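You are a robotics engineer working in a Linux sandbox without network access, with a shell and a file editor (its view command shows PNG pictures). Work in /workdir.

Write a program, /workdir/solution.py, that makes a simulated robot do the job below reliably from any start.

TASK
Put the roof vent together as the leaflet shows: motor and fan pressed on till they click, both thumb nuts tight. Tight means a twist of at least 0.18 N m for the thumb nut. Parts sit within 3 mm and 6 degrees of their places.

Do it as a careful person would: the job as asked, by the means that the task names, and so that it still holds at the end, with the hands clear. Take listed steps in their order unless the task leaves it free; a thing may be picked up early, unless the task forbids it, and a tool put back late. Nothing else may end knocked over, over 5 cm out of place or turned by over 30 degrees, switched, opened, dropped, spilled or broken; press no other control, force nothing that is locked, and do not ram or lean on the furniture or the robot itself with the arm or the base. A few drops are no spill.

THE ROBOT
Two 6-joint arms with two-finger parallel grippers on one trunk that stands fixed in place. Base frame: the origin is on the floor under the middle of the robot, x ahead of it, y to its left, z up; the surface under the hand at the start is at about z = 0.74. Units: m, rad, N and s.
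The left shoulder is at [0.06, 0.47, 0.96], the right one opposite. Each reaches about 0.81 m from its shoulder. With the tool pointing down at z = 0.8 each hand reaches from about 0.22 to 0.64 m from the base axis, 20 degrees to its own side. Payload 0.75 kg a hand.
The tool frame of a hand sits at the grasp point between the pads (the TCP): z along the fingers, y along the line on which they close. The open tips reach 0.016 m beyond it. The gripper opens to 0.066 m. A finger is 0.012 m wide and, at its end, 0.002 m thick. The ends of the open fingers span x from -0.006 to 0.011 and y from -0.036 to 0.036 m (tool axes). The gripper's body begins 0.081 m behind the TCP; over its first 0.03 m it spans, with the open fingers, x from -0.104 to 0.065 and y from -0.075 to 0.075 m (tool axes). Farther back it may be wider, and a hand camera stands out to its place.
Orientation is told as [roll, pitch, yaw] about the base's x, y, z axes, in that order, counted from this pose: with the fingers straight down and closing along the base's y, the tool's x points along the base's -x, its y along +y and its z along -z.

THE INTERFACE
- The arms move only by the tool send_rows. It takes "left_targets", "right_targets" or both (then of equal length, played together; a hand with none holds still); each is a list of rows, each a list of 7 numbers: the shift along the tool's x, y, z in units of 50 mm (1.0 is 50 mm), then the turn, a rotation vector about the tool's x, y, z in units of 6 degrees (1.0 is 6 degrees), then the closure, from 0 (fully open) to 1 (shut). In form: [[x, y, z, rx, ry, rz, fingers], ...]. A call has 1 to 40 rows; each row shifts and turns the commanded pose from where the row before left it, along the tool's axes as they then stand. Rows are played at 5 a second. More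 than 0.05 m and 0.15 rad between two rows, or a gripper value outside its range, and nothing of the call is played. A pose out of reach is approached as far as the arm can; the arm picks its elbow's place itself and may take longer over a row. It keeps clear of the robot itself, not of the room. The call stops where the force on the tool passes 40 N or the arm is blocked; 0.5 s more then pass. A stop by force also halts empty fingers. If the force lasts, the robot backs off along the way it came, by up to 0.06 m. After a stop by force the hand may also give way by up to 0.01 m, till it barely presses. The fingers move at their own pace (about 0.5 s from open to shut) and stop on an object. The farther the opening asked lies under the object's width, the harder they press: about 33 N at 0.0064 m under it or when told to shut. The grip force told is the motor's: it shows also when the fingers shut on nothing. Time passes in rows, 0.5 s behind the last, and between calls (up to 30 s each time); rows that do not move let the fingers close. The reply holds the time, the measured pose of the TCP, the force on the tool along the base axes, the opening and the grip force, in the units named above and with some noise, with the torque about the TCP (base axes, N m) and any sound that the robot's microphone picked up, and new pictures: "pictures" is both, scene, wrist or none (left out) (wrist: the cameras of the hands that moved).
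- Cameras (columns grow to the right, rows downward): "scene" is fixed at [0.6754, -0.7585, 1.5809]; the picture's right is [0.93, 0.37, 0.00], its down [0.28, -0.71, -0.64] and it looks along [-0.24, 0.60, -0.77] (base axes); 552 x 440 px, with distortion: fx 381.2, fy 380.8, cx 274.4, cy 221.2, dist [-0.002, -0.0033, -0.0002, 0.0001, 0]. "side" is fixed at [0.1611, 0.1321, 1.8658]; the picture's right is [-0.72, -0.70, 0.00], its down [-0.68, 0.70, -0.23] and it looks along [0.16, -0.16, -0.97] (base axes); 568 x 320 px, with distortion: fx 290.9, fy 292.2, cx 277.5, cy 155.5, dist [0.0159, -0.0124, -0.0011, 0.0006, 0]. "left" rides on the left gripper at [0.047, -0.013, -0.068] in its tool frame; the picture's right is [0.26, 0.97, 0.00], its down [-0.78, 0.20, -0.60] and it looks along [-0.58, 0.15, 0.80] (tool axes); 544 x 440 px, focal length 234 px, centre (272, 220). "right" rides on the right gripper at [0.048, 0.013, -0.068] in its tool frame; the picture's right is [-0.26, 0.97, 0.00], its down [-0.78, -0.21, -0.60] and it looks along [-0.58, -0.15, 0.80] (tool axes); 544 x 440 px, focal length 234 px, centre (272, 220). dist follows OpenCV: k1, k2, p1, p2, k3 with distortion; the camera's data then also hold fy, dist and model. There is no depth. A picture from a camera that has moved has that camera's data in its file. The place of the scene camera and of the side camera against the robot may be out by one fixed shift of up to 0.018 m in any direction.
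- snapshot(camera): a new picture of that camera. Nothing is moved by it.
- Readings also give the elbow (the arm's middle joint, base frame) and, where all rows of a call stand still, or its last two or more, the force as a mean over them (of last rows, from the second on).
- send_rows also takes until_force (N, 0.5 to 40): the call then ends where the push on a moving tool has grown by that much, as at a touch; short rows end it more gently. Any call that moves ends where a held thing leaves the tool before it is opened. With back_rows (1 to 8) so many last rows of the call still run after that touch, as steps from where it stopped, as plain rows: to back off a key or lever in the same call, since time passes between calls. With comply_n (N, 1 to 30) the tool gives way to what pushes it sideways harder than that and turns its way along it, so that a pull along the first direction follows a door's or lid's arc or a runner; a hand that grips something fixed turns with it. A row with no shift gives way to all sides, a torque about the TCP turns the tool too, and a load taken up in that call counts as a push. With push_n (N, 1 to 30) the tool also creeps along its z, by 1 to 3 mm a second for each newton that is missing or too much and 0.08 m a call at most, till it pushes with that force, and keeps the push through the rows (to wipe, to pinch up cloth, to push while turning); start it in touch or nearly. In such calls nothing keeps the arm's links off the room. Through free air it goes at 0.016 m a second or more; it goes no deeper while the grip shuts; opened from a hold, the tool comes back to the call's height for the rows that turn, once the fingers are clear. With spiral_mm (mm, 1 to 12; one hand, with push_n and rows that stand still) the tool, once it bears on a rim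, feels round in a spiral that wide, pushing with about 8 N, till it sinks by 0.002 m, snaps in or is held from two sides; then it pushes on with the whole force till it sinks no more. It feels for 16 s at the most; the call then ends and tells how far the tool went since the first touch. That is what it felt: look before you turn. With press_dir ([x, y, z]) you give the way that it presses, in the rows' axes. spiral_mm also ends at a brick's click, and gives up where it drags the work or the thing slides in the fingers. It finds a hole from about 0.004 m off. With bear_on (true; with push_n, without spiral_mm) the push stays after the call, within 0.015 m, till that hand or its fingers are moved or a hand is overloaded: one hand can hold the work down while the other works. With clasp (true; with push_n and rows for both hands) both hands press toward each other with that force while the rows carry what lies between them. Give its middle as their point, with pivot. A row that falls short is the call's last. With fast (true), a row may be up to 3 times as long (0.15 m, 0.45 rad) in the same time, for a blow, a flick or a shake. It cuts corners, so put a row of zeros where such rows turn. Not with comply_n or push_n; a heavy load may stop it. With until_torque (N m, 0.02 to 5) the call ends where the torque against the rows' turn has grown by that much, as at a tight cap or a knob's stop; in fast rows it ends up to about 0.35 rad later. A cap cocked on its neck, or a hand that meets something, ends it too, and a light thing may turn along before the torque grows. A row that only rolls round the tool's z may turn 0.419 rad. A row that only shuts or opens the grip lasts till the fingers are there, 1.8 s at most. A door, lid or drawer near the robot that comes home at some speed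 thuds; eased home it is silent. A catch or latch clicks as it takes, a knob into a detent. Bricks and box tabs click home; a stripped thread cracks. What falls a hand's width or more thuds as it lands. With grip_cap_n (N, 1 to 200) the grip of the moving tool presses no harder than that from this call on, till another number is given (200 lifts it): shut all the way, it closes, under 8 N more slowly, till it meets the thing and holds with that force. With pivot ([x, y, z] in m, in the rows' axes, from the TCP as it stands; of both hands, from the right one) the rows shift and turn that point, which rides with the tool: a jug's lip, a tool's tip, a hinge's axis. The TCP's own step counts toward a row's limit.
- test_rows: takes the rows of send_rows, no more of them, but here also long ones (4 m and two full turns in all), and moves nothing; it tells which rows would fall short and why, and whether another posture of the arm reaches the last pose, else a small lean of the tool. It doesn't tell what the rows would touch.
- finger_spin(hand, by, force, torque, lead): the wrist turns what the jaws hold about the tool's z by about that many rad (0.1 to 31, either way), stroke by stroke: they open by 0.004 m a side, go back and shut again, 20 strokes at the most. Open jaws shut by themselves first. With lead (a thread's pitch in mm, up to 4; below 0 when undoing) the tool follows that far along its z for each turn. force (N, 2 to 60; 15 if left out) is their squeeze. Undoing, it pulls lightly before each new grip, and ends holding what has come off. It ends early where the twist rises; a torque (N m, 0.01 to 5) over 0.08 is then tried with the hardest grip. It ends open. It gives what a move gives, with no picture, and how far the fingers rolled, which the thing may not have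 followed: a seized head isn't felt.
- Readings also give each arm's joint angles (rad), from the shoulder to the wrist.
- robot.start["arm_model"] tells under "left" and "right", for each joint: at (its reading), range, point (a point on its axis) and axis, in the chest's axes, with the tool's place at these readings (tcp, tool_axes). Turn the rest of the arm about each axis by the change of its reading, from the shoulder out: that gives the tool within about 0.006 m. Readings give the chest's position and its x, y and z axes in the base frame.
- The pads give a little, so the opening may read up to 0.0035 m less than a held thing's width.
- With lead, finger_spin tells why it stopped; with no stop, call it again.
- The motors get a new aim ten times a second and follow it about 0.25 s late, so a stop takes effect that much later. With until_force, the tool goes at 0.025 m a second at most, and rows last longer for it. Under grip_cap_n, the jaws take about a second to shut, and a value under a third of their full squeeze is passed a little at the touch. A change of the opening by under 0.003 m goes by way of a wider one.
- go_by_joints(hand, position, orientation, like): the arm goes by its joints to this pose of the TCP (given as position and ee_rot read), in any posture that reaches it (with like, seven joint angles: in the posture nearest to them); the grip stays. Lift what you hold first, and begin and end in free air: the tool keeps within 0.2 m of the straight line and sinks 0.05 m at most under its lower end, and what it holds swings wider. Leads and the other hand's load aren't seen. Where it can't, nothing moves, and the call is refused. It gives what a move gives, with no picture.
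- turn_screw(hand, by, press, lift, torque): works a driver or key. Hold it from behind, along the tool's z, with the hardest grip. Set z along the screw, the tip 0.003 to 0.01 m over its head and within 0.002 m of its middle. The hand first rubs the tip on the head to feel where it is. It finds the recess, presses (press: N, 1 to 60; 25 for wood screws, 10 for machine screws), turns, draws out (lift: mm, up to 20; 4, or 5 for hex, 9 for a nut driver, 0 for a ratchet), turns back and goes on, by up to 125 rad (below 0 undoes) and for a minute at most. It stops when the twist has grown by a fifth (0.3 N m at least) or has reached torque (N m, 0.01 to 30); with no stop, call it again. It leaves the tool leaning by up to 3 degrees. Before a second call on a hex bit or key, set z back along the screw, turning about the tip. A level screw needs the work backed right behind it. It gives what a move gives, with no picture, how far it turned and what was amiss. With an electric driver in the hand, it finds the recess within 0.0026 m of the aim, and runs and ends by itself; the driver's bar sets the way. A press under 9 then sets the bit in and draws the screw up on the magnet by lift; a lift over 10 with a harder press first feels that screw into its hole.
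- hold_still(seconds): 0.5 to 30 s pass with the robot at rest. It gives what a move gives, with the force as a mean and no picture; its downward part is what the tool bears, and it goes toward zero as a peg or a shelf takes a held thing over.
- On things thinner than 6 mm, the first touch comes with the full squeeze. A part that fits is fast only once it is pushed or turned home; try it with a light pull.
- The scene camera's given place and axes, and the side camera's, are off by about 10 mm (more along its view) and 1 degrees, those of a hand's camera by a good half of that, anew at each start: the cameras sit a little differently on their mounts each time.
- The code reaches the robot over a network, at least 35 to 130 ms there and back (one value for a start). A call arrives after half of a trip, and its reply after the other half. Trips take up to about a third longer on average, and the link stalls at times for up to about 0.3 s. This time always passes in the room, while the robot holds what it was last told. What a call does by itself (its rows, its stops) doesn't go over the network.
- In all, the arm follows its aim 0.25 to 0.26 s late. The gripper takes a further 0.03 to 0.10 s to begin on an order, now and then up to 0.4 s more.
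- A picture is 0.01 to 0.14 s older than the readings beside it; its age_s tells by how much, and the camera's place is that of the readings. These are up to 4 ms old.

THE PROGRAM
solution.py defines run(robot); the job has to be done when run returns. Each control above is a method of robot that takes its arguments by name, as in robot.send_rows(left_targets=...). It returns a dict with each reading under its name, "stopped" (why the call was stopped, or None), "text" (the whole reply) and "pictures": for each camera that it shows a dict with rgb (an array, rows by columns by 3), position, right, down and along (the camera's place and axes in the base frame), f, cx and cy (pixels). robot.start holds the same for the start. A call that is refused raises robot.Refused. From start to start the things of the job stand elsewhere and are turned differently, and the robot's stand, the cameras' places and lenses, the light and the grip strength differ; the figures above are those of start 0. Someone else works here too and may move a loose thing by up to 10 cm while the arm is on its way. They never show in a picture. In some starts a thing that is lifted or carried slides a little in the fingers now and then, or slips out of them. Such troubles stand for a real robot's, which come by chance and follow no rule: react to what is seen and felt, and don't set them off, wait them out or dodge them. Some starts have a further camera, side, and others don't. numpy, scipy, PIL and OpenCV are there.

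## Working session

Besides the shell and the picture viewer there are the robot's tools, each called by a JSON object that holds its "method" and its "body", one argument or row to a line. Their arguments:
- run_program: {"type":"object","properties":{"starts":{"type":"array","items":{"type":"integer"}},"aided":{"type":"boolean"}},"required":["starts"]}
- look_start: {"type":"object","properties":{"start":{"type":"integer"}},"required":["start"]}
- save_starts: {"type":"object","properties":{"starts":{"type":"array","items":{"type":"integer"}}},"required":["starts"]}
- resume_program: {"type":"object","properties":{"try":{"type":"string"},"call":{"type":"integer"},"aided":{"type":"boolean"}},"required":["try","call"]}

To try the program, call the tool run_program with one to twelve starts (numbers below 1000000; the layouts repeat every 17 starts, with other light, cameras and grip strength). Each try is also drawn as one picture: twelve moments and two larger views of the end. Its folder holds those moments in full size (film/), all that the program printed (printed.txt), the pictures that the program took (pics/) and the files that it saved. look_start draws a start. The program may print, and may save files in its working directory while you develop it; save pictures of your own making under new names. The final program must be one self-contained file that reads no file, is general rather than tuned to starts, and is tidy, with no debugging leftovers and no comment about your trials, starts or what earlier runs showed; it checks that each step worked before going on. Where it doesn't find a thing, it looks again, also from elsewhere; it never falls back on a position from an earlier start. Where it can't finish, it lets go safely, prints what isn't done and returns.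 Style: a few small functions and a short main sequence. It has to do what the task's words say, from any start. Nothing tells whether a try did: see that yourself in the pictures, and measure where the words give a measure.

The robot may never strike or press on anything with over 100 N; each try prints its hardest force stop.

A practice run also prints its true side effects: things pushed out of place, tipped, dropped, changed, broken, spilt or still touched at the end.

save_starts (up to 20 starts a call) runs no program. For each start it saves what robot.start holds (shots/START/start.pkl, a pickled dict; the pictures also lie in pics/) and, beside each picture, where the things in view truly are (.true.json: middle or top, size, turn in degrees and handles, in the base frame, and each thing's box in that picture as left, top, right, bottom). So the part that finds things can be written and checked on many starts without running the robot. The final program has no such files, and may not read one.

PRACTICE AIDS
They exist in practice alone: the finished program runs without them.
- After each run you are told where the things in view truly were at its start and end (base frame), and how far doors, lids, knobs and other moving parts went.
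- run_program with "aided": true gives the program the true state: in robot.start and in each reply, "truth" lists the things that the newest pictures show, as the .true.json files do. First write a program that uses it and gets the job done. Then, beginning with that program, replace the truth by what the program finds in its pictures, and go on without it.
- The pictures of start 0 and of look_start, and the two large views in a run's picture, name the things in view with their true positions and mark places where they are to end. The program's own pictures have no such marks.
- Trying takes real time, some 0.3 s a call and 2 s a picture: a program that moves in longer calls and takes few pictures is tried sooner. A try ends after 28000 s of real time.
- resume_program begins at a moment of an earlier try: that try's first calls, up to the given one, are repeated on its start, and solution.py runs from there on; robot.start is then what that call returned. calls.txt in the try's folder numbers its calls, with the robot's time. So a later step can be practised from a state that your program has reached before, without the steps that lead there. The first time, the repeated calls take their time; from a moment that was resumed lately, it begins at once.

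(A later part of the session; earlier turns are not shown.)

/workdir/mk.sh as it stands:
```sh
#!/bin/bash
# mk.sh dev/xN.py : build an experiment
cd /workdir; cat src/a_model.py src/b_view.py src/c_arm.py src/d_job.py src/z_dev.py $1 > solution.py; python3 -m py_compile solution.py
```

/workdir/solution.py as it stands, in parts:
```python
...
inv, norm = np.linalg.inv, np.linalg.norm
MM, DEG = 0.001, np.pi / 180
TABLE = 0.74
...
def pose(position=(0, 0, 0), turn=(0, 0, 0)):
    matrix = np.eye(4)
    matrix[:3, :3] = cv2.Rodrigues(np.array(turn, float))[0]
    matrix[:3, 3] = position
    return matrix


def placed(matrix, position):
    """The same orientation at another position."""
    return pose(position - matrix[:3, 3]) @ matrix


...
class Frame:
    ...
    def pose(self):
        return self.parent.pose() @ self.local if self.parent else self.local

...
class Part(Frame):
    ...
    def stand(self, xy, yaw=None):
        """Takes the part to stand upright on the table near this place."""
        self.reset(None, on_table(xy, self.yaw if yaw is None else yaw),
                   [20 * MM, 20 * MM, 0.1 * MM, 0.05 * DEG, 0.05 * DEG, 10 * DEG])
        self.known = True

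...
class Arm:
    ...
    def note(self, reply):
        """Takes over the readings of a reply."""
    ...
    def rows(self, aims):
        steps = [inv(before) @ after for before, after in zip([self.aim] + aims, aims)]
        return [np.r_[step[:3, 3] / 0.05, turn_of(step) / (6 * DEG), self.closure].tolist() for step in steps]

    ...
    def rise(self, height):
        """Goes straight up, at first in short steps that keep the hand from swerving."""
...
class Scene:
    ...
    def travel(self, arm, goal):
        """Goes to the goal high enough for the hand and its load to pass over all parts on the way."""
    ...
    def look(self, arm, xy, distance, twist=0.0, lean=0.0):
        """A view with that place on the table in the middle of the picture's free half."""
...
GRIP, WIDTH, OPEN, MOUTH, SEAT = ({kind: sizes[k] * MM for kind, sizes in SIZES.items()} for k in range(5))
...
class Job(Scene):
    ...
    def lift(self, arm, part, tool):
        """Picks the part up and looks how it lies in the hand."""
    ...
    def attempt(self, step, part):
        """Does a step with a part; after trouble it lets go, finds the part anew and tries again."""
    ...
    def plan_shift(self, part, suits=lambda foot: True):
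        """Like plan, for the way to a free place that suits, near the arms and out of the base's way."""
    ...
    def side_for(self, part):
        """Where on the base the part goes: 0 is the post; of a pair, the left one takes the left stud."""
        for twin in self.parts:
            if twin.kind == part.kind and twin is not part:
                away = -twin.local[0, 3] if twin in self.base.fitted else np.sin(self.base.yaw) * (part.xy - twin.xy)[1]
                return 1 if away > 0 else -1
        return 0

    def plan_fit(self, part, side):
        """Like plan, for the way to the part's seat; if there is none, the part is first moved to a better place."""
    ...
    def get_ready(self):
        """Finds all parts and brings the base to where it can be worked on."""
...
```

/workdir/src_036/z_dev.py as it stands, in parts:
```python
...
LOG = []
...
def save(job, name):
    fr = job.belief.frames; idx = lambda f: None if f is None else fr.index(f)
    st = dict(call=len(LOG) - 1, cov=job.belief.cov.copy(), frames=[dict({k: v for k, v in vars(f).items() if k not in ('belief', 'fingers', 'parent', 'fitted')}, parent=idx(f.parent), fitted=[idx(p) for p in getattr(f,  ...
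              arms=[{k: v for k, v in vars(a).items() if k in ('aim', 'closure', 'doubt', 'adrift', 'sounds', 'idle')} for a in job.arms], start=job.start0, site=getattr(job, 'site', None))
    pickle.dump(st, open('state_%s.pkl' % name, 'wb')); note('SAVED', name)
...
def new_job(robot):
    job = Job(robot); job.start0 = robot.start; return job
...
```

{"method": "run_program", "body": {
  "starts": [204,205,206,207,208,209,210,211,212,213,214,215]
}}

```text
start 204: the program ran to its end; ended at 1743 s after 1351 calls; force stops 0; side effects: none; picture: runs/036_start204/film.png
truly, at the start (base frame, m): vent base middle [0.505, 0.007, 0.794], turned -100.0 degrees; fly screen middle [0.498, 0.261, 0.749], turned 87.0 degrees; vent dome middle [0.492, -0.404, 0.765], turned -122.0 degrees; spacer middle [0.354, -0.146, 0.76], turned -21.0 degrees; spacer middle [0.302, -0.414, 0.76], turned -37.0 degrees; fan motor middle [0.372, 0.171, 0.76], turned -45.0 degrees; fan middle [0.343, 0.301, 0.753], turned 92.0 degrees; thumb nut middle [0.313, 0.023, 0.747], turned -31.0 degrees; thumb nut middle [0.299, -0.16, 0.747], turned 30.0 degrees
truly, at the end (base frame, m): vent base middle [0.357, 0.01, 0.794], turned -91.0 degrees; fly screen middle [0.357, 0.01, 0.758], turned 39.0 degrees; vent dome middle [0.356, 0.009, 0.845], turned -91.0 degrees; spacer middle [0.359, 0.093, 0.81], turned 7.0 degrees; spacer middle [0.355, -0.071, 0.81], turned 32.0 degrees; fan motor middle [0.357, 0.01, 0.788], turned 16.0 degrees; fan middle [0.357, 0.012, 0.81], turned 65.0 degrees; thumb nut middle [0.358, 0.092, 0.842], turned -127.0 degrees; thumb nut middle [0.355, -0.072, 0.842], turned 64.0 degrees
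The vent is put together.

start 205: the program ran to its end; ended at 1932 s after 1498 calls; force stops 0; side effects: none; picture: runs/036_start205/film.png
truly, at the start (base frame, m): vent base middle [0.535, -0.027, 0.794], turned -95.0 degrees; fly screen middle [0.44, 0.182, 0.749], turned -76.0 degrees; vent dome middle [0.665, -0.328, 0.765], turned -177.0 degrees; spacer middle [0.367, 0.083, 0.76], turned 94.0 degrees; spacer middle [0.388, -0.025, 0.76], turned 114.0 degrees; fan motor middle [0.305, -0.019, 0.76], turned 104.0 degrees; fan middle [0.584, 0.406, 0.753], turned -134.0 degrees; thumb nut middle [0.44, -0.219, 0.747], turned 55.0 degrees; thumb nut middle [0.373, -0.461, 0.747], turned -139.0 degrees
truly, at the end (base frame, m): vent base middle [0.368, 0.005, 0.794], turned -90.0 degrees; fly screen middle [0.368, 0.004, 0.758], turned -177.0 degrees; vent dome middle [0.367, 0.006, 0.845], turned -91.0 degrees; spacer middle [0.368, 0.087, 0.81], turned 135.0 degrees; spacer middle [0.367, -0.078, 0.81], turned 136.0 degrees; fan motor middle [0.368, 0.005, 0.788], turned 93.0 degrees; fan middle [0.366, 0.005, 0.81], turned 170.0 degrees; thumb nut middle [0.368, 0.087, 0.842], turned 67.0 degrees; thumb nut middle [0.367, -0.077, 0.842], turned -123.0 degrees
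The vent is put together.

start 206: the program ran to its end; ended at 1773 s after 1502 calls; force stops 0; side effects: none; picture: runs/036_start206/film.png
truly, at the start (base frame, m): vent base middle [0.474, 0.087, 0.794], turned 84.0 degrees; fly screen middle [0.496, 0.324, 0.749], turned -87.0 degrees; vent dome middle [0.544, -0.27, 0.765], turned 6.0 degrees; spacer middle [0.635, -0.077, 0.76], turned 35.0 degrees; spacer middle [0.339, -0.252, 0.76], turned -79.0 degrees; fan motor middle [0.273, 0.093, 0.76], turned -155.0 degrees; fan middle [0.345, 0.409, 0.753], turned -160.0 degrees; thumb nut middle [0.508, -0.069, 0.747], turned 5.0 degrees; thumb nut middle [0.343, -0.09, 0.747], turned 164.0 degrees
truly, at the end (base frame, m): vent base middle [0.37, -0.009, 0.794], turned 81.0 degrees; fly screen middle [0.371, -0.009, 0.758], turned -110.0 degrees; vent dome middle [0.37, -0.009, 0.845], turned 82.0 degrees; spacer middle [0.383, 0.072, 0.81], turned 38.0 degrees; spacer middle [0.357, -0.091, 0.81], turned -55.0 degrees; fan motor middle [0.37, -0.009, 0.788], turned -143.0 degrees; fan middle [0.37, -0.008, 0.81], turned 107.0 degrees; thumb nut middle [0.383, 0.072, 0.842], turned -63.0 degrees; thumb nut middle [0.358, -0.09, 0.842], turned -169.0 degrees
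The vent is put together.

start 207: the program ran to its end; ended at 1611 s after 1312 calls; force stops 0; side effects: none; picture: runs/036_start207/film.png
truly, at the start (base frame, m): vent base middle [0.452, -0.05, 0.794], turned -89.0 degrees; fly screen middle [0.529, 0.163, 0.749], turned -9.0 degrees; vent dome middle [0.526, -0.394, 0.765], turned -170.0 degrees; spacer middle [0.319, -0.26, 0.76], turned -171.0 degrees; spacer middle [0.301, 0.022, 0.76], turned 159.0 degrees; fan motor middle [0.342, 0.152, 0.76], turned 167.0 degrees; fan middle [0.357, 0.299, 0.753], turned -111.0 degrees; thumb nut middle [0.298, -0.128, 0.747], turned -164.0 degrees; thumb nut middle [0.55, -0.198, 0.747], turned -124.0 degrees; leaflet middle [0.788, -0.133, 0.873], turned -83.0 degrees
truly, at the end (base frame, m): vent base middle [0.35, -0.001, 0.794], turned -97.0 degrees; fly screen middle [0.35, -0.001, 0.758], turned -93.0 degrees; vent dome middle [0.351, -0.001, 0.845], turned -97.0 degrees; spacer middle [0.341, -0.082, 0.81], turned -140.0 degrees; spacer middle [0.36, 0.08, 0.81], turned 139.0 degrees; fan motor middle [0.35, -0.001, 0.788], turned -157.0 degrees; fan middle [0.349, -0.002, 0.81], turned -139.0 degrees; thumb nut middle [0.36, 0.08, 0.842], turned -141.0 degrees; thumb nut middle [0.341, -0.083, 0.842], turned -122.0 degrees
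The vent is put together.

start 208: the program ran to its end; ended at 1776 s after 1529 calls; force stops 0; side effects: none; picture: runs/036_start208/film.png
truly, at the start (base frame, m): vent base middle [0.522, 0.021, 0.794], turned -100.0 degrees; fly screen middle [0.602, 0.275, 0.749], turned -89.0 degrees; vent dome middle [0.681, -0.276, 0.765], turned 119.0 degrees; spacer middle [0.296, 0.023, 0.76], turned 12.0 degrees; spacer middle [0.333, -0.314, 0.76], turned 131.0 degrees; fan motor middle [0.406, 0.358, 0.76], turned 27.0 degrees; fan middle [0.596, 0.424, 0.753], turned 104.0 degrees; thumb nut middle [0.371, -0.027, 0.747], turned -44.0 degrees; thumb nut middle [0.341, -0.211, 0.747], turned 66.0 degrees
truly, at the end (base frame, m): vent base middle [0.366, 0.014, 0.794], turned -83.0 degrees; fly screen middle [0.367, 0.013, 0.758], turned -169.0 degrees; vent dome middle [0.367, 0.014, 0.845], turned 97.0 degrees; spacer middle [0.356, 0.094, 0.81], turned 70.0 degrees; spacer middle [0.377, -0.067, 0.81], turned -177.0 degrees; fan motor middle [0.366, 0.014, 0.788], turned 5.0 degrees; fan middle [0.367, 0.015, 0.81], turned 55.0 degrees; thumb nut middle [0.356, 0.095, 0.842], turned -33.0 degrees; thumb nut middle [0.377, -0.068, 0.842], turned 81.0 degrees
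The vent is put together.

start 209: the program ran to its end; ended at 877 s after 760 calls; force stops 0; side effects: none; picture: runs/036_start209/film.png
truly, at the start (base frame, m): vent base middle [0.519, -0.019, 0.794], turned -165.0 degrees; fly screen middle [0.438, 0.193, 0.749], turned -88.0 degrees; vent dome middle [0.457, -0.359, 0.765], turned 1.0 degrees; spacer middle [0.296, 0.159, 0.76], turned 115.0 degrees; spacer middle [0.287, -0.288, 0.76], turned -175.0 degrees; fan motor middle [0.337, 0.033, 0.76], turned 142.0 degrees; fan middle [0.384, 0.355, 0.753], turned 59.0 degrees; thumb nut middle [0.356, -0.093, 0.747], turned -136.0 degrees; thumb nut middle [0.315, -0.147, 0.747], turned -150.0 degrees
truly, at the end (base frame, m): vent base middle [0.365, -0.009, 0.794], turned -122.0 degrees; fly screen middle [0.365, -0.01, 0.758], turned -150.0 degrees; vent dome middle [0.457, -0.359, 0.765], turned 1.0 degrees; spacer middle [0.391, 0.199, 0.76], turned -157.0 degrees; spacer middle [0.287, -0.288, 0.76], turned -175.0 degrees; fan motor middle [0.365, -0.009, 0.788], turned 104.0 degrees; fan middle [0.344, 0.103, 0.769], turned 11.0 degrees; thumb nut middle [0.288, -0.222, 0.747], turned 174.0 degrees; thumb nut middle [0.315, -0.147, 0.747], turned -150.0 degrees
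Trouble with the fan: stopped in row 15 (left hand): the held thing left the tool; the commanded pose is now the measured one
Stopped: not to be seen: fan
Not done: fit the fan, fit the spacer, fit the spacer, fit the dome, fit the nut, fit the nut, tighten a nut, tighten a nut

start 210: the program ran to its end; ended at 1871 s after 1532 calls; force stops 0; side effects: none; picture: runs/036_start210/film.png
truly, at the start (base frame, m): vent base middle [0.475, 0.1, 0.794], turned -90.0 degrees; fly screen middle [0.489, 0.329, 0.749], turned -62.0 degrees; vent dome middle [0.484, -0.282, 0.765], turned -175.0 degrees; spacer middle [0.541, -0.047, 0.76], turned 18.0 degrees; spacer middle [0.584, -0.063, 0.76], turned -126.0 degrees; fan motor middle [0.287, 0.388, 0.76], turned 124.0 degrees; fan middle [0.486, 0.519, 0.753], turned 36.0 degrees; thumb nut middle [0.298, 0.067, 0.747], turned -110.0 degrees; thumb nut middle [0.347, 0.082, 0.747], turned -179.0 degrees
truly, at the end (base frame, m): vent base middle [0.346, -0.002, 0.794], turned -89.0 degrees; fly screen middle [0.346, -0.002, 0.758], turned -143.0 degrees; vent dome middle [0.347, -0.001, 0.845], turned -89.0 degrees; spacer middle [0.345, 0.08, 0.81], turned 24.0 degrees; spacer middle [0.347, -0.083, 0.81], turned 173.0 degrees; fan motor middle [0.346, -0.002, 0.788], turned 103.0 degrees; fan middle [0.348, -0.003, 0.81], turned -43.0 degrees; thumb nut middle [0.347, -0.084, 0.842], turned 5.0 degrees; thumb nut middle [0.345, 0.08, 0.842], turned 90.0 degrees
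The vent is put together.

start 211: the program ran to its end; ended at 1645 s after 1411 calls; force stops 0; side effects: none; picture: runs/036_start211/film.png
truly, at the start (base frame, m): vent base middle [0.412, -0.005, 0.794], turned 93.0 degrees; fly screen middle [0.458, 0.279, 0.749], turned -171.0 degrees; vent dome middle [0.425, -0.25, 0.765], turned 97.0 degrees; spacer middle [0.552, 0.025, 0.76], turned 143.0 degrees; spacer middle [0.28, 0.043, 0.76], turned -25.0 degrees; fan motor middle [0.325, 0.177, 0.76], turned -152.0 degrees; fan middle [0.303, 0.366, 0.753], turned 143.0 degrees; thumb nut middle [0.318, -0.408, 0.747], turned -33.0 degrees; thumb nut middle [0.224, -0.214, 0.747], turned 95.0 degrees; leaflet middle [0.738, -0.022, 0.873], turned -96.0 degrees
truly, at the end (base frame, m): vent base middle [0.371, -0.016, 0.794], turned 69.0 degrees; fly screen middle [0.371, -0.016, 0.758], turned -125.0 degrees; vent dome middle [0.372, -0.016, 0.845], turned 69.0 degrees; spacer middle [0.341, -0.093, 0.81], turned 110.0 degrees; spacer middle [0.4, 0.06, 0.81], turned -59.0 degrees; fan motor middle [0.371, -0.016, 0.788], turned -171.0 degrees; fan middle [0.371, -0.014, 0.81], turned 100.0 degrees; thumb nut middle [0.341, -0.093, 0.842], turned -33.0 degrees; thumb nut middle [0.401, 0.06, 0.842], turned 120.0 degrees
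The vent is put together.

start 212: the program ran to its end; ended at 1928 s after 1689 calls; force stops 0; side effects: none; picture: runs/036_start212/film.png
truly, at the start (base frame, m): vent base middle [0.549, -0.025, 0.794], turned 174.0 degrees; fly screen middle [0.599, 0.168, 0.749], turned -102.0 degrees; vent dome middle [0.495, -0.469, 0.765], turned -79.0 degrees; spacer middle [0.318, 0.081, 0.76], turned -71.0 degrees; spacer middle [0.297, 0.138, 0.76], turned 93.0 degrees; fan motor middle [0.372, 0.13, 0.76], turned 157.0 degrees; fan middle [0.418, 0.247, 0.753], turned 30.0 degrees; thumb nut middle [0.428, -0.177, 0.747], turned 36.0 degrees; thumb nut middle [0.44, -0.3, 0.747], turned 62.0 degrees
truly, at the end (base frame, m): vent base middle [0.347, 0.0, 0.794], turned 124.0 degrees; fly screen middle [0.348, 0.0, 0.758], turned -78.0 degrees; vent dome middle [0.348, 0.0, 0.845], turned -57.0 degrees; spacer middle [0.393, -0.069, 0.81], turned 63.0 degrees; fan middle [0.349, -0.001, 0.81], turned -9.0 degrees; thumb nut middle [0.302, 0.068, 0.842], turned 71.0 degrees; thumb nut middle [0.393, -0.069, 0.842], turned 128.0 degrees
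Trouble with the nut: the nut is not where it was
The vent is put together.

start 213: the program ran to its end; ended at 345 s after 248 calls; force stops 0; side effects: none; picture: runs/036_start213/film.png
truly, at the start (base frame, m): vent base middle [0.471, 0.001, 0.794], turned -115.0 degrees; fly screen middle [0.557, 0.252, 0.749], turned 93.0 degrees; vent dome middle [0.556, -0.353, 0.765], turned -29.0 degrees; spacer middle [0.435, -0.17, 0.76], turned -90.0 degrees; spacer middle [0.308, -0.049, 0.76], turned -176.0 degrees; fan motor middle [0.284, 0.007, 0.76], turned 159.0 degrees; fan middle [0.4, 0.253, 0.753], turned 20.0 degrees; thumb nut middle [0.33, -0.312, 0.747], turned -55.0 degrees; thumb nut middle [0.364, -0.251, 0.747], turned -175.0 degrees
truly, at the end (base frame, m): vent base middle [0.471, 0.001, 0.794], turned -115.0 degrees; fly screen middle [0.557, 0.252, 0.749], turned 93.0 degrees; vent dome middle [0.556, -0.353, 0.765], turned -29.0 degrees; spacer middle [0.435, -0.17, 0.76], turned -90.0 degrees; spacer middle [0.273, -0.206, 0.75], turned 141.0 degrees; fan motor middle [0.295, 0.18, 0.76], turned 171.0 degrees; fan middle [0.4, 0.253, 0.753], turned 20.0 degrees; thumb nut middle [0.33, -0.312, 0.747], turned -55.0 degrees; thumb nut middle [0.364, -0.251, 0.747], turned -175.0 degrees
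Trouble with the spacer: stopped in row 1 (right hand): the held thing left the tool; the commanded pose is now the measured one
Stopped: not to be seen: spacer
Not done: fit the screen, fit the motor, fit the fan, fit the spacer, fit the spacer, fit the dome, fit the nut, fit the nut, tighten a nut, tighten a nut

start 214: the program ran to its end; ended at 1813 s after 1552 calls; force stops 0; side effects: none; picture: runs/036_start214/film.png
truly, at the start (base frame, m): vent base middle [0.442, -0.016, 0.794], turned 174.0 degrees; fly screen middle [0.617, 0.282, 0.749], turned -95.0 degrees; vent dome middle [0.392, -0.39, 0.765], turned 10.0 degrees; spacer middle [0.418, -0.228, 0.76], turned 50.0 degrees; spacer middle [0.275, 0.052, 0.76], turned 173.0 degrees; fan motor middle [0.446, 0.19, 0.76], turned 143.0 degrees; fan middle [0.351, 0.319, 0.753], turned -138.0 degrees; thumb nut middle [0.328, -0.228, 0.747], turned -179.0 degrees; thumb nut middle [0.283, -0.15, 0.747], turned -28.0 degrees; leaflet middle [0.746, -0.08, 0.873], turned -71.0 degrees
truly, at the end (base frame, m): vent base middle [0.371, 0.016, 0.794], turned 121.0 degrees; fly screen middle [0.372, 0.015, 0.758], turned -122.0 degrees; vent dome middle [0.372, 0.017, 0.845], turned 121.0 degrees; spacer middle [0.414, -0.054, 0.81], turned 120.0 degrees; spacer middle [0.329, 0.085, 0.81], turned 160.0 degrees; fan motor middle [0.371, 0.016, 0.788], turned 73.0 degrees; fan middle [0.369, 0.015, 0.81], turned -170.0 degrees; thumb nut middle [0.414, -0.054, 0.842], turned -158.0 degrees; thumb nut middle [0.329, 0.086, 0.842], turned -4.0 degrees
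The vent is put together.

start 215: the program ran to its end; ended at 2022 s after 1639 calls; force stops 0; side effects: none; picture: runs/036_start215/film.png
truly, at the start (base frame, m): vent base middle [0.575, 0.073, 0.794], turned 12.0 degrees; fly screen middle [0.657, 0.317, 0.749], turned 57.0 degrees; vent dome middle [0.562, -0.259, 0.765], turned 112.0 degrees; spacer middle [0.304, -0.288, 0.76], turned 74.0 degrees; spacer middle [0.375, -0.047, 0.76], turned 119.0 degrees; fan motor middle [0.387, 0.039, 0.76], turned 59.0 degrees; fan middle [0.375, 0.263, 0.753], turned -98.0 degrees; thumb nut middle [0.421, -0.494, 0.747], turned -23.0 degrees; thumb nut middle [0.44, -0.082, 0.747], turned 142.0 degrees
truly, at the end (base frame, m): vent base middle [0.367, 0.002, 0.794], turned 67.0 degrees; fly screen middle [0.367, 0.002, 0.758], turned -5.0 degrees; vent dome middle [0.367, 0.002, 0.845], turned 68.0 degrees; spacer middle [0.335, -0.073, 0.81], turned 84.0 degrees; spacer middle [0.398, 0.077, 0.81], turned 148.0 degrees; fan motor middle [0.367, 0.002, 0.788], turned 52.0 degrees; fan middle [0.366, 0.001, 0.81], turned -124.0 degrees; thumb nut middle [0.335, -0.074, 0.842], turned -8.0 degrees; thumb nut middle [0.398, 0.078, 0.842], turned 169.0 degrees
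The vent is put together.
```

```bash
cd /workdir; ls runs/036_start209 runs/036_start209/pics | head -20; grep -n "left the tool" runs/036_start209/calls.txt runs/036_start213/calls.txt | cut -c1-250; head -5 runs/036_start209/calls.txt | cut -c1-200; ls runs/036_start209/pics | tail -50 | tr '\n' ' '
```

```text
runs/036_start209:
calls.txt
film
film.png
pics
printed.txt
solution.py

runs/036_start209/pics:
000_left.json
000_left.png
000_right.json
000_right.png
000_scene.json
000_scene.png
000_side.json
000_side.png
005_left.json
005_left.png
007_left.json
1 2.3 s go_by_joints
2 4.0 s go_by_joints
3 6.6 s send_rows
4 7.4 s send_rows
5 9.8 s send_rows
760_left.json 760_left.png 763_right.json 763_right.png 765_right.json 765_right.png 767_right.json 767_right.png 769_right.json 769_right.png 771_right.json 771_right.png 774_right.json 774_right.png 777_left.json 777_left.png 779_left.json 779_left.png 781_left.json 781_left.png 783_left.json 783_left.png 785_left.json 785_left.png 787_left.json 787_left.png 790_right.json 790_right.png 792_right.json 792_right.png 794_right.json 794_right.png 796_right.json 796_right.png 798_right.json 798_right.png 800_right.json 800_right.png 804_left.json 804_left.png 806_left.json 806_left.png 808_left.json 808_left.png 810_left.json 810_left.png 812_left.json 812_left.png 814_left.json 814_left.png 
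```

View /workdir/runs/036_start209/film.png

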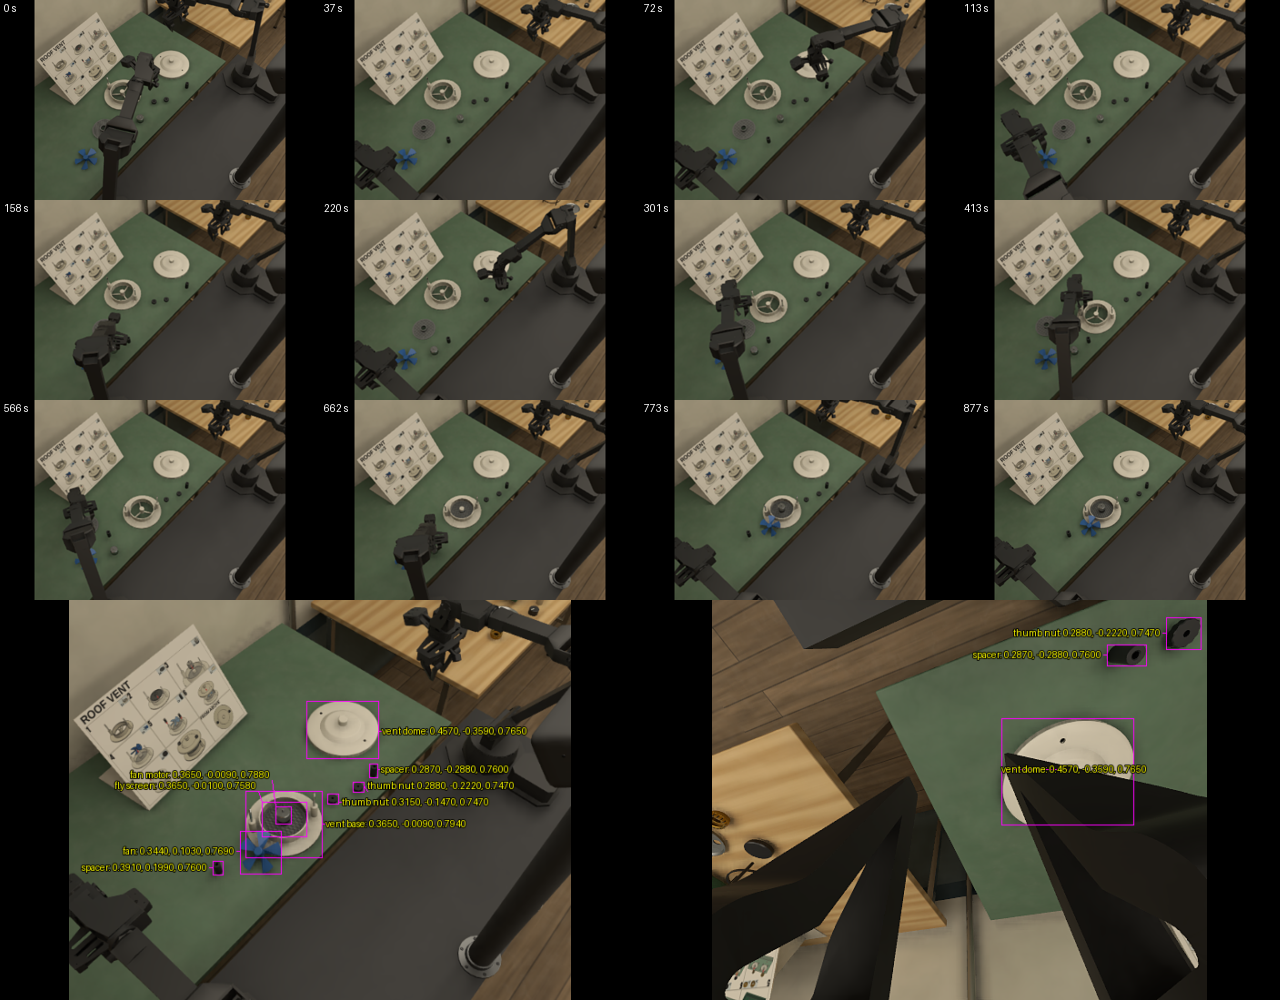

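```bash
cd /workdir; cp solution.py final_036.py; cat > dev/drop.py <<'E'
BASES = [(.505,.007),(.535,-.027),(.474,.087),(.452,-.05),(.522,.021),(.519,-.019),(.475,.1),(.412,-.005),(.549,-.025),(.471,.001),(.442,-.016),(.575,.073)]
def drop(job, part, over, rng):
    if over:
        side = job.side_for(part); arm, first, last, end = job.plan_fit(part, side)
        way = part.xy - end[:2]; xy = end[:2] + way / norm(way) * rng.uniform(.015, .06 + part.radius)
    else:
        arm, first, last, end = job.plan_shift(part); xy = end[:2]
    job.lift(arm, part, first)
    goal = placed(last, np.r_[xy + (last[:2, 3] - end[:2]), TABLE + .109 + .025 + GRIP[part.kind] + .011 + .03 * (part.kind == 'nut' and over)])
    way = (goal - arm.hand.pose())[:3, 3] * [1, 1, 0]; way *= rng.choice([0.001, .024]) / norm(way)
    job.travel(arm, pose(-2 * way) @ goal)
    aims = [pose(way * k) @ arm.aim for k in (1, 2, 3)]; rows = arm.rows(aims)
    for r in rows[1:]: r[6] = 1 - (WIDTH[part.kind] + .008) / .066
    arm.note(job.robot.send_rows(**{arm.side + '_targets': rows})); arm.aim = aims[-1]; arm.closure = rows[-1][6]
    part.stand(part.xy); part.known = False; arm.rise(.06)
    xy = part.xy; arm = job.arms[int(xy[1] < 0)]; ks = []
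    for twist, lean in ((0, 10), (60, 10), (-60, 10), (0, -10)):
        job.look(arm, xy, .3, twist * DEG, lean * DEG); ks.append(len(LOG) - 1)
    name = 'drop%d' % job.parts.index(part); save(job, name)
    t = min((t for t in job.robot.truth if t['name'].endswith(part.kind)), key=lambda t: norm(t['centre'][:2] - xy), default=None)
    note('DROP', name, ks, part.kind, over, xy.round(3), job.base.xy.round(3), t)
    if t and not over: part.stand(np.array(t['centre'][:2]))
def main(robot):
    job = new_job(robot); b = [t for t in robot.truth if 'base' in t['name']][0]['centre'][:2]
    n = int(np.argmin(norm(np.subtract(BASES, b), axis=1))); rng = np.random.default_rng(n); stage = [0, 1, 2, 3, 5, 6][n % 6]
    job.get_ready()
    for part in job.parts[1:1 + stage]: job.attempt(job.fit, part)
    for part in job.parts[2 + stage:] + [job.parts[1 + stage]]:
        over = part is job.parts[1 + stage]
        if over or part.kind in ('motor', 'spacer') or part is job.parts[-1]:
            try: job.attempt(lambda p: drop(job, p, over, rng), part)
            except Exception as e: note('FAILED', part.kind, repr(e))
E
./mk.sh dev/drop.py
```

```text
(no output)
```

{"method": "run_program", "body": {
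  "starts": [0,1,2,3,4,5,6,7,8,9,10,11],
  "aided": true
}}

```text
start 0: the program ran to its end; ended at 616 s after 516 calls; force stops 0; side effects: none; picture: runs/037_start0/film.png
truly, at the start (base frame, m): vent base middle [0.505, 0.007, 0.794], turned -100.0 degrees; fly screen middle [0.498, 0.261, 0.749], turned 87.0 degrees; vent dome middle [0.492, -0.404, 0.765], turned -122.0 degrees; spacer middle [0.354, -0.146, 0.76], turned -21.0 degrees; spacer middle [0.302, -0.414, 0.76], turned -37.0 degrees; fan motor middle [0.372, 0.171, 0.76], turned -45.0 degrees; fan middle [0.343, 0.301, 0.753], turned 92.0 degrees; thumb nut middle [0.313, 0.023, 0.747], turned -31.0 degrees; thumb nut middle [0.299, -0.16, 0.747], turned 30.0 degrees
truly, at the end (base frame, m): vent base middle [0.359, 0.009, 0.794], turned -88.0 degrees; fly screen middle [0.368, 0.029, 0.79], turned 149.0 degrees; vent dome middle [0.492, -0.404, 0.765], turned -122.0 degrees; spacer middle [0.271, -0.248, 0.75], turned -46.0 degrees; spacer middle [0.299, -0.411, 0.76], turned -39.0 degrees; fan motor middle [0.364, 0.161, 0.76], turned -44.0 degrees; fan middle [0.343, 0.301, 0.753], turned 92.0 degrees; thumb nut middle [0.288, 0.178, 0.747], turned -22.0 degrees; thumb nut middle [0.285, -0.17, 0.747], turned 30.0 degrees; leaflet middle [0.764, 0.105, 0.873], turned -92.0 degrees
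Trouble with the nut: stopped in row 1 (left hand): the held thing left the tool; the commanded pose is now the measured one

start 1: the program ran to its end; ended at 714 s after 633 calls; force stops 0; side effects: rv spacer0 on the floor; rv spacer1 on the floor; picture: runs/037_start1/film.png
truly, at the start (base frame, m): vent base middle [0.535, -0.027, 0.794], turned -95.0 degrees; fly screen middle [0.44, 0.182, 0.749], turned -76.0 degrees; vent dome middle [0.665, -0.328, 0.765], turned -177.0 degrees; spacer middle [0.367, 0.083, 0.76], turned 94.0 degrees; spacer middle [0.388, -0.025, 0.76], turned 114.0 degrees; fan motor middle [0.305, -0.019, 0.76], turned 104.0 degrees; fan middle [0.584, 0.406, 0.753], turned -134.0 degrees; thumb nut middle [0.44, -0.219, 0.747], turned 55.0 degrees; thumb nut middle [0.374, -0.461, 0.747], turned -139.0 degrees
truly, at the end (base frame, m): vent base middle [0.371, 0.006, 0.794], turned -84.0 degrees; fly screen middle [0.371, 0.007, 0.758], turned -142.0 degrees; vent dome middle [0.665, -0.328, 0.765], turned -177.0 degrees; spacer middle [0.11, -0.307, 0.01], turned 97.0 degrees; fan motor middle [0.365, -0.024, 0.778], turned 123.0 degrees; fan middle [0.584, 0.406, 0.753], turned -134.0 degrees; thumb nut middle [0.442, -0.23, 0.747], turned 57.0 degrees; thumb nut middle [0.374, -0.461, 0.747], turned -139.0 degrees

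start 2: the program ran to its end; ended at 648 s after 619 calls; force stops 0; side effects: rv spacer1 on the floor; picture: runs/037_start2/film.png
truly, at the start (base frame, m): vent base middle [0.474, 0.087, 0.794], turned 84.0 degrees; fly screen middle [0.496, 0.324, 0.749], turned -87.0 degrees; vent dome middle [0.544, -0.27, 0.765], turned 6.0 degrees; spacer middle [0.635, -0.077, 0.76], turned 35.0 degrees; spacer middle [0.339, -0.252, 0.76], turned -79.0 degrees; fan motor middle [0.273, 0.093, 0.76], turned -155.0 degrees; fan middle [0.345, 0.409, 0.753], turned -160.0 degrees; thumb nut middle [0.508, -0.069, 0.747], turned 5.0 degrees; thumb nut middle [0.343, -0.09, 0.747], turned 164.0 degrees
truly, at the end (base frame, m): vent base middle [0.341, -0.007, 0.794], turned 103.0 degrees; fly screen middle [0.341, -0.007, 0.758], turned -52.0 degrees; vent dome middle [0.544, -0.27, 0.765], turned 6.0 degrees; spacer middle [0.372, -0.206, 0.76], turned -4.0 degrees; spacer middle [-0.098, -0.656, 0.01], turned -47.0 degrees; fan motor middle [0.341, -0.007, 0.788], turned -127.0 degrees; fan middle [0.372, 0.221, 0.753], turned 144.0 degrees; thumb nut middle [0.505, -0.102, 0.747], turned 11.0 degrees; thumb nut middle [0.289, -0.181, 0.747], turned 163.0 degrees; leaflet middle [0.77, 0.192, 0.873], turned -89.0 degrees

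start 3: the program ran to its end; ended at 654 s after 635 calls; force stops 0; side effects: none; picture: runs/037_start3/film.png
truly, at the start (base frame, m): vent base middle [0.452, -0.05, 0.794], turned -89.0 degrees; fly screen middle [0.529, 0.163, 0.749], turned -9.0 degrees; vent dome middle [0.526, -0.394, 0.765], turned -170.0 degrees; spacer middle [0.319, -0.26, 0.76], turned -171.0 degrees; spacer middle [0.301, 0.022, 0.76], turned 159.0 degrees; fan motor middle [0.342, 0.152, 0.76], turned 167.0 degrees; fan middle [0.357, 0.299, 0.753], turned -111.0 degrees; thumb nut middle [0.298, -0.128, 0.747], turned -164.0 degrees; thumb nut middle [0.55, -0.198, 0.747], turned -124.0 degrees
truly, at the end (base frame, m): vent base middle [0.35, 0.01, 0.794], turned -98.0 degrees; fly screen middle [0.351, 0.009, 0.758], turned 0.0 degrees; vent dome middle [0.526, -0.394, 0.765], turned -170.0 degrees; spacer middle [0.317, -0.129, 0.75], turned 146.0 degrees; spacer middle [0.259, 0.242, 0.75], turned -147.0 degrees; fan motor middle [0.35, 0.01, 0.788], turned -158.0 degrees; fan middle [0.349, 0.009, 0.81], turned -139.0 degrees; thumb nut middle [0.293, -0.18, 0.747], turned -168.0 degrees; thumb nut middle [0.391, -0.205, 0.747], turned -117.0 degrees

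start 4: the program ran to its end; ended at 902 s after 954 calls; force stops 0; side effects: rv nut0 on the floor; picture: runs/037_start4/film.png
truly, at the start (base frame, m): vent base middle [0.522, 0.021, 0.794], turned -100.0 degrees; fly screen middle [0.602, 0.275, 0.749], turned -89.0 degrees; vent dome middle [0.681, -0.276, 0.765], turned 119.0 degrees; spacer middle [0.296, 0.023, 0.76], turned 12.0 degrees; spacer middle [0.333, -0.313, 0.76], turned 131.0 degrees; fan motor middle [0.406, 0.359, 0.76], turned 27.0 degrees; fan middle [0.596, 0.424, 0.753], turned 104.0 degrees; thumb nut middle [0.371, -0.027, 0.747], turned -44.0 degrees; thumb nut middle [0.341, -0.211, 0.747], turned 66.0 degrees
truly, at the end (base frame, m): vent base middle [0.34, 0.013, 0.794], turned -103.0 degrees; fly screen middle [0.34, 0.012, 0.758], turned -165.0 degrees; vent dome middle [0.487, -0.124, 0.769], turned 70.0 degrees; spacer middle [0.358, 0.092, 0.81], turned 37.0 degrees; spacer middle [0.321, -0.067, 0.81], turned 158.0 degrees; fan motor middle [0.34, 0.013, 0.788], turned -13.0 degrees; fan middle [0.341, 0.014, 0.81], turned 52.0 degrees; thumb nut middle [1.01, 0.547, 0.014], turned -101.0 degrees; thumb nut middle [0.341, -0.211, 0.747], turned 66.0 degrees
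Trouble with the dome: stopped in row 1 (right hand): the held thing left the tool; the commanded pose is now the measured one

start 5: the program ran to its end; ended at 1082 s after 1090 calls; force stops 0; side effects: none; picture: runs/037_start5/film.png
truly, at the start (base frame, m): vent base middle [0.519, -0.019, 0.794], turned -165.0 degrees; fly screen middle [0.438, 0.193, 0.749], turned -88.0 degrees; vent dome middle [0.457, -0.359, 0.765], turned 1.0 degrees; spacer middle [0.296, 0.159, 0.76], turned 115.0 degrees; spacer middle [0.287, -0.288, 0.76], turned -175.0 degrees; fan motor middle [0.337, 0.033, 0.76], turned 142.0 degrees; fan middle [0.384, 0.355, 0.753], turned 59.0 degrees; thumb nut middle [0.356, -0.093, 0.747], turned -136.0 degrees; thumb nut middle [0.315, -0.146, 0.747], turned -150.0 degrees
truly, at the end (base frame, m): vent base middle [0.383, -0.015, 0.794], turned -133.0 degrees; fly screen middle [0.383, -0.015, 0.758], turned -61.0 degrees; vent dome middle [0.383, -0.015, 0.845], turned 48.0 degrees; spacer middle [0.438, 0.045, 0.81], turned 53.0 degrees; spacer middle [0.326, -0.076, 0.81], turned -157.0 degrees; fan motor middle [0.383, -0.015, 0.788], turned 32.0 degrees; fan middle [0.384, -0.015, 0.81], turned 23.0 degrees; thumb nut middle [0.333, -0.238, 0.747], turned -175.0 degrees; thumb nut middle [0.374, -0.094, 0.842], turned 115.0 degrees; leaflet middle [0.782, 0.003, 0.873], turned -83.0 degrees
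Trouble with the motor: the motor is not where it was

start 6: the program ran to its end; ended at 607 s after 521 calls; force stops 0; side effects: none; picture: runs/037_start6/film.png
truly, at the start (base frame, m): vent base middle [0.475, 0.1, 0.794], turned -90.0 degrees; fly screen middle [0.489, 0.329, 0.749], turned -62.0 degrees; vent dome middle [0.484, -0.282, 0.765], turned -175.0 degrees; spacer middle [0.541, -0.047, 0.76], turned 18.0 degrees; spacer middle [0.584, -0.063, 0.76], turned -126.0 degrees; fan motor middle [0.287, 0.388, 0.76], turned 124.0 degrees; fan middle [0.486, 0.519, 0.753], turned 36.0 degrees; thumb nut middle [0.298, 0.067, 0.747], turned -110.0 degrees; thumb nut middle [0.347, 0.082, 0.747], turned -179.0 degrees
truly, at the end (base frame, m): vent base middle [0.344, 0.001, 0.794], turned -75.0 degrees; fly screen middle [0.399, 0.133, 0.753], turned -4.0 degrees; vent dome middle [0.484, -0.282, 0.765], turned -175.0 degrees; spacer middle [0.488, -0.091, 0.75], turned 126.0 degrees; spacer middle [0.571, -0.065, 0.76], turned -124.0 degrees; fan motor middle [0.294, 0.386, 0.76], turned 124.0 degrees; fan middle [0.486, 0.519, 0.753], turned 36.0 degrees; thumb nut middle [0.281, 0.206, 0.747], turned -130.0 degrees; thumb nut middle [0.332, 0.278, 0.747], turned -155.0 degrees; leaflet middle [0.762, 0.062, 0.873], turned -87.0 degrees
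Trouble with the nut: the nut is not where it was

start 7: the program ran to its end; ended at 600 s after 639 calls; force stops 0; side effects: none; picture: runs/037_start7/film.png
truly, at the start (base frame, m): vent base middle [0.412, -0.005, 0.794], turned 93.0 degrees; fly screen middle [0.458, 0.279, 0.749], turned -171.0 degrees; vent dome middle [0.425, -0.25, 0.765], turned 97.0 degrees; spacer middle [0.552, 0.025, 0.76], turned 143.0 degrees; spacer middle [0.28, 0.043, 0.76], turned -25.0 degrees; fan motor middle [0.325, 0.177, 0.76], turned -152.0 degrees; fan middle [0.303, 0.366, 0.753], turned 143.0 degrees; thumb nut middle [0.318, -0.408, 0.747], turned -33.0 degrees; thumb nut middle [0.224, -0.214, 0.747], turned 95.0 degrees
truly, at the end (base frame, m): vent base middle [0.357, 0.004, 0.794], turned 89.0 degrees; fly screen middle [0.358, 0.005, 0.758], turned -162.0 degrees; vent dome middle [0.425, -0.25, 0.765], turned 97.0 degrees; spacer middle [0.516, 0.023, 0.75], turned 65.0 degrees; spacer middle [0.271, 0.253, 0.76], turned -15.0 degrees; fan motor middle [0.364, 0.036, 0.77], turned -5.0 degrees; fan middle [0.303, 0.366, 0.753], turned 143.0 degrees; thumb nut middle [0.318, -0.408, 0.747], turned -33.0 degrees; thumb nut middle [0.276, -0.191, 0.747], turned 167.0 degrees; leaflet middle [0.738, -0.022, 0.873], turned -96.0 degrees
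Trouble with the motor: the motor is not where it was

start 8: the program ran to its end; ended at 942 s after 980 calls; force stops 0; side effects: rv spacer0 on the floor; picture: runs/037_start8/film.png
truly, at the start (base frame, m): vent base middle [0.549, -0.025, 0.794], turned 174.0 degrees; fly screen middle [0.599, 0.168, 0.749], turned -102.0 degrees; vent dome middle [0.495, -0.469, 0.765], turned -79.0 degrees; spacer middle [0.318, 0.081, 0.76], turned -71.0 degrees; spacer middle [0.297, 0.138, 0.76], turned 93.0 degrees; fan motor middle [0.372, 0.13, 0.76], turned 157.0 degrees; fan middle [0.418, 0.247, 0.753], turned 30.0 degrees; thumb nut middle [0.428, -0.177, 0.747], turned 36.0 degrees; thumb nut middle [0.44, -0.3, 0.747], turned 62.0 degrees
truly, at the end (base frame, m): vent base middle [0.321, -0.014, 0.794], turned 116.0 degrees; fly screen middle [0.321, -0.014, 0.758], turned 136.0 degrees; vent dome middle [0.495, -0.469, 0.765], turned -79.0 degrees; spacer middle [-0.131, 0.479, 0.01], turned -125.0 degrees; spacer middle [0.253, 0.248, 0.75], turned 60.0 degrees; fan motor middle [0.321, -0.014, 0.788], turned 98.0 degrees; fan middle [0.364, 0.082, 0.769], turned -4.0 degrees; thumb nut middle [0.308, -0.239, 0.747], turned 131.0 degrees; thumb nut middle [0.387, -0.302, 0.747], turned 65.0 degrees
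Trouble with the base: a pose is out of reach

start 9: the program ran to its end; ended at 718 s after 668 calls; force stops 0; side effects: none; picture: runs/037_start9/film.png
truly, at the start (base frame, m): vent base middle [0.471, 0.001, 0.794], turned -115.0 degrees; fly screen middle [0.557, 0.252, 0.749], turned 93.0 degrees; vent dome middle [0.556, -0.353, 0.765], turned -29.0 degrees; spacer middle [0.435, -0.17, 0.76], turned -90.0 degrees; spacer middle [0.308, -0.049, 0.76], turned -176.0 degrees; fan motor middle [0.284, 0.007, 0.76], turned 159.0 degrees; fan middle [0.4, 0.253, 0.753], turned 20.0 degrees; thumb nut middle [0.33, -0.312, 0.747], turned -55.0 degrees; thumb nut middle [0.364, -0.251, 0.747], turned -175.0 degrees
truly, at the end (base frame, m): vent base middle [0.352, -0.01, 0.794], turned -83.0 degrees; fly screen middle [0.353, -0.01, 0.758], turned 119.0 degrees; vent dome middle [0.556, -0.353, 0.765], turned -29.0 degrees; spacer middle [0.402, -0.203, 0.75], turned -52.0 degrees; spacer middle [0.661, 0.213, 0.75], turned -157.0 degrees; fan motor middle [0.352, -0.01, 0.788], turned 150.0 degrees; fan middle [0.354, -0.01, 0.81], turned -5.0 degrees; thumb nut middle [0.33, -0.312, 0.747], turned -55.0 degrees; thumb nut middle [0.356, -0.251, 0.747], turned -169.0 degrees

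start 10: the program ran to its end; ended at 894 s after 921 calls; force stops 0; side effects: none; picture: runs/037_start10/film.png
truly, at the start (base frame, m): vent base middle [0.442, -0.016, 0.794], turned 174.0 degrees; fly screen middle [0.617, 0.282, 0.749], turned -95.0 degrees; vent dome middle [0.392, -0.39, 0.765], turned 10.0 degrees; spacer middle [0.418, -0.228, 0.76], turned 50.0 degrees; spacer middle [0.275, 0.052, 0.76], turned 173.0 degrees; fan motor middle [0.446, 0.19, 0.76], turned 143.0 degrees; fan middle [0.351, 0.319, 0.753], turned -138.0 degrees; thumb nut middle [0.328, -0.228, 0.747], turned -179.0 degrees; thumb nut middle [0.283, -0.15, 0.747], turned -28.0 degrees; leaflet middle [0.746, -0.08, 0.873], turned -71.0 degrees
truly, at the end (base frame, m): vent base middle [0.324, -0.019, 0.794], turned 127.0 degrees; fly screen middle [0.323, -0.018, 0.758], turned -153.0 degrees; vent dome middle [0.295, -0.14, 0.814], turned 129.0 degrees; spacer middle [0.372, -0.085, 0.81], turned 126.0 degrees; spacer middle [0.275, 0.047, 0.81], turned -157.0 degrees; fan motor middle [0.324, -0.019, 0.788], turned 72.0 degrees; fan middle [0.322, -0.019, 0.81], turned -172.0 degrees; thumb nut middle [0.328, -0.228, 0.747], turned -179.0 degrees; thumb nut middle [0.254, -0.234, 0.747], turned -6.0 degrees; leaflet middle [0.746, -0.08, 0.873], turned -71.0 degrees

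start 11: the program ran to its end; ended at 1103 s after 1161 calls; force stops 0; side effects: none; picture: runs/037_start11/film.png
truly, at the start (base frame, m): vent base middle [0.575, 0.073, 0.794], turned 12.0 degrees; fly screen middle [0.657, 0.318, 0.749], turned 57.0 degrees; vent dome middle [0.562, -0.258, 0.765], turned 112.0 degrees; spacer middle [0.304, -0.288, 0.76], turned 74.0 degrees; spacer middle [0.375, -0.047, 0.76], turned 119.0 degrees; fan motor middle [0.387, 0.039, 0.76], turned 59.0 degrees; fan middle [0.375, 0.263, 0.753], turned -97.0 degrees; thumb nut middle [0.421, -0.493, 0.747], turned -23.0 degrees; thumb nut middle [0.44, -0.082, 0.747], turned 142.0 degrees
truly, at the end (base frame, m): vent base middle [0.334, 0.019, 0.794], turned 65.0 degrees; fly screen middle [0.334, 0.019, 0.758], turned 10.0 degrees; vent dome middle [0.335, 0.02, 0.845], turned -116.0 degrees; spacer middle [0.299, -0.055, 0.81], turned 94.0 degrees; spacer middle [0.369, 0.093, 0.81], turned 156.0 degrees; fan motor middle [0.334, 0.019, 0.788], turned 112.0 degrees; fan middle [0.333, 0.018, 0.81], turned -124.0 degrees; thumb nut middle [0.311, -0.102, 0.747], turned 41.0 degrees; thumb nut middle [0.324, -0.2, 0.747], turned 112.0 degrees
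```

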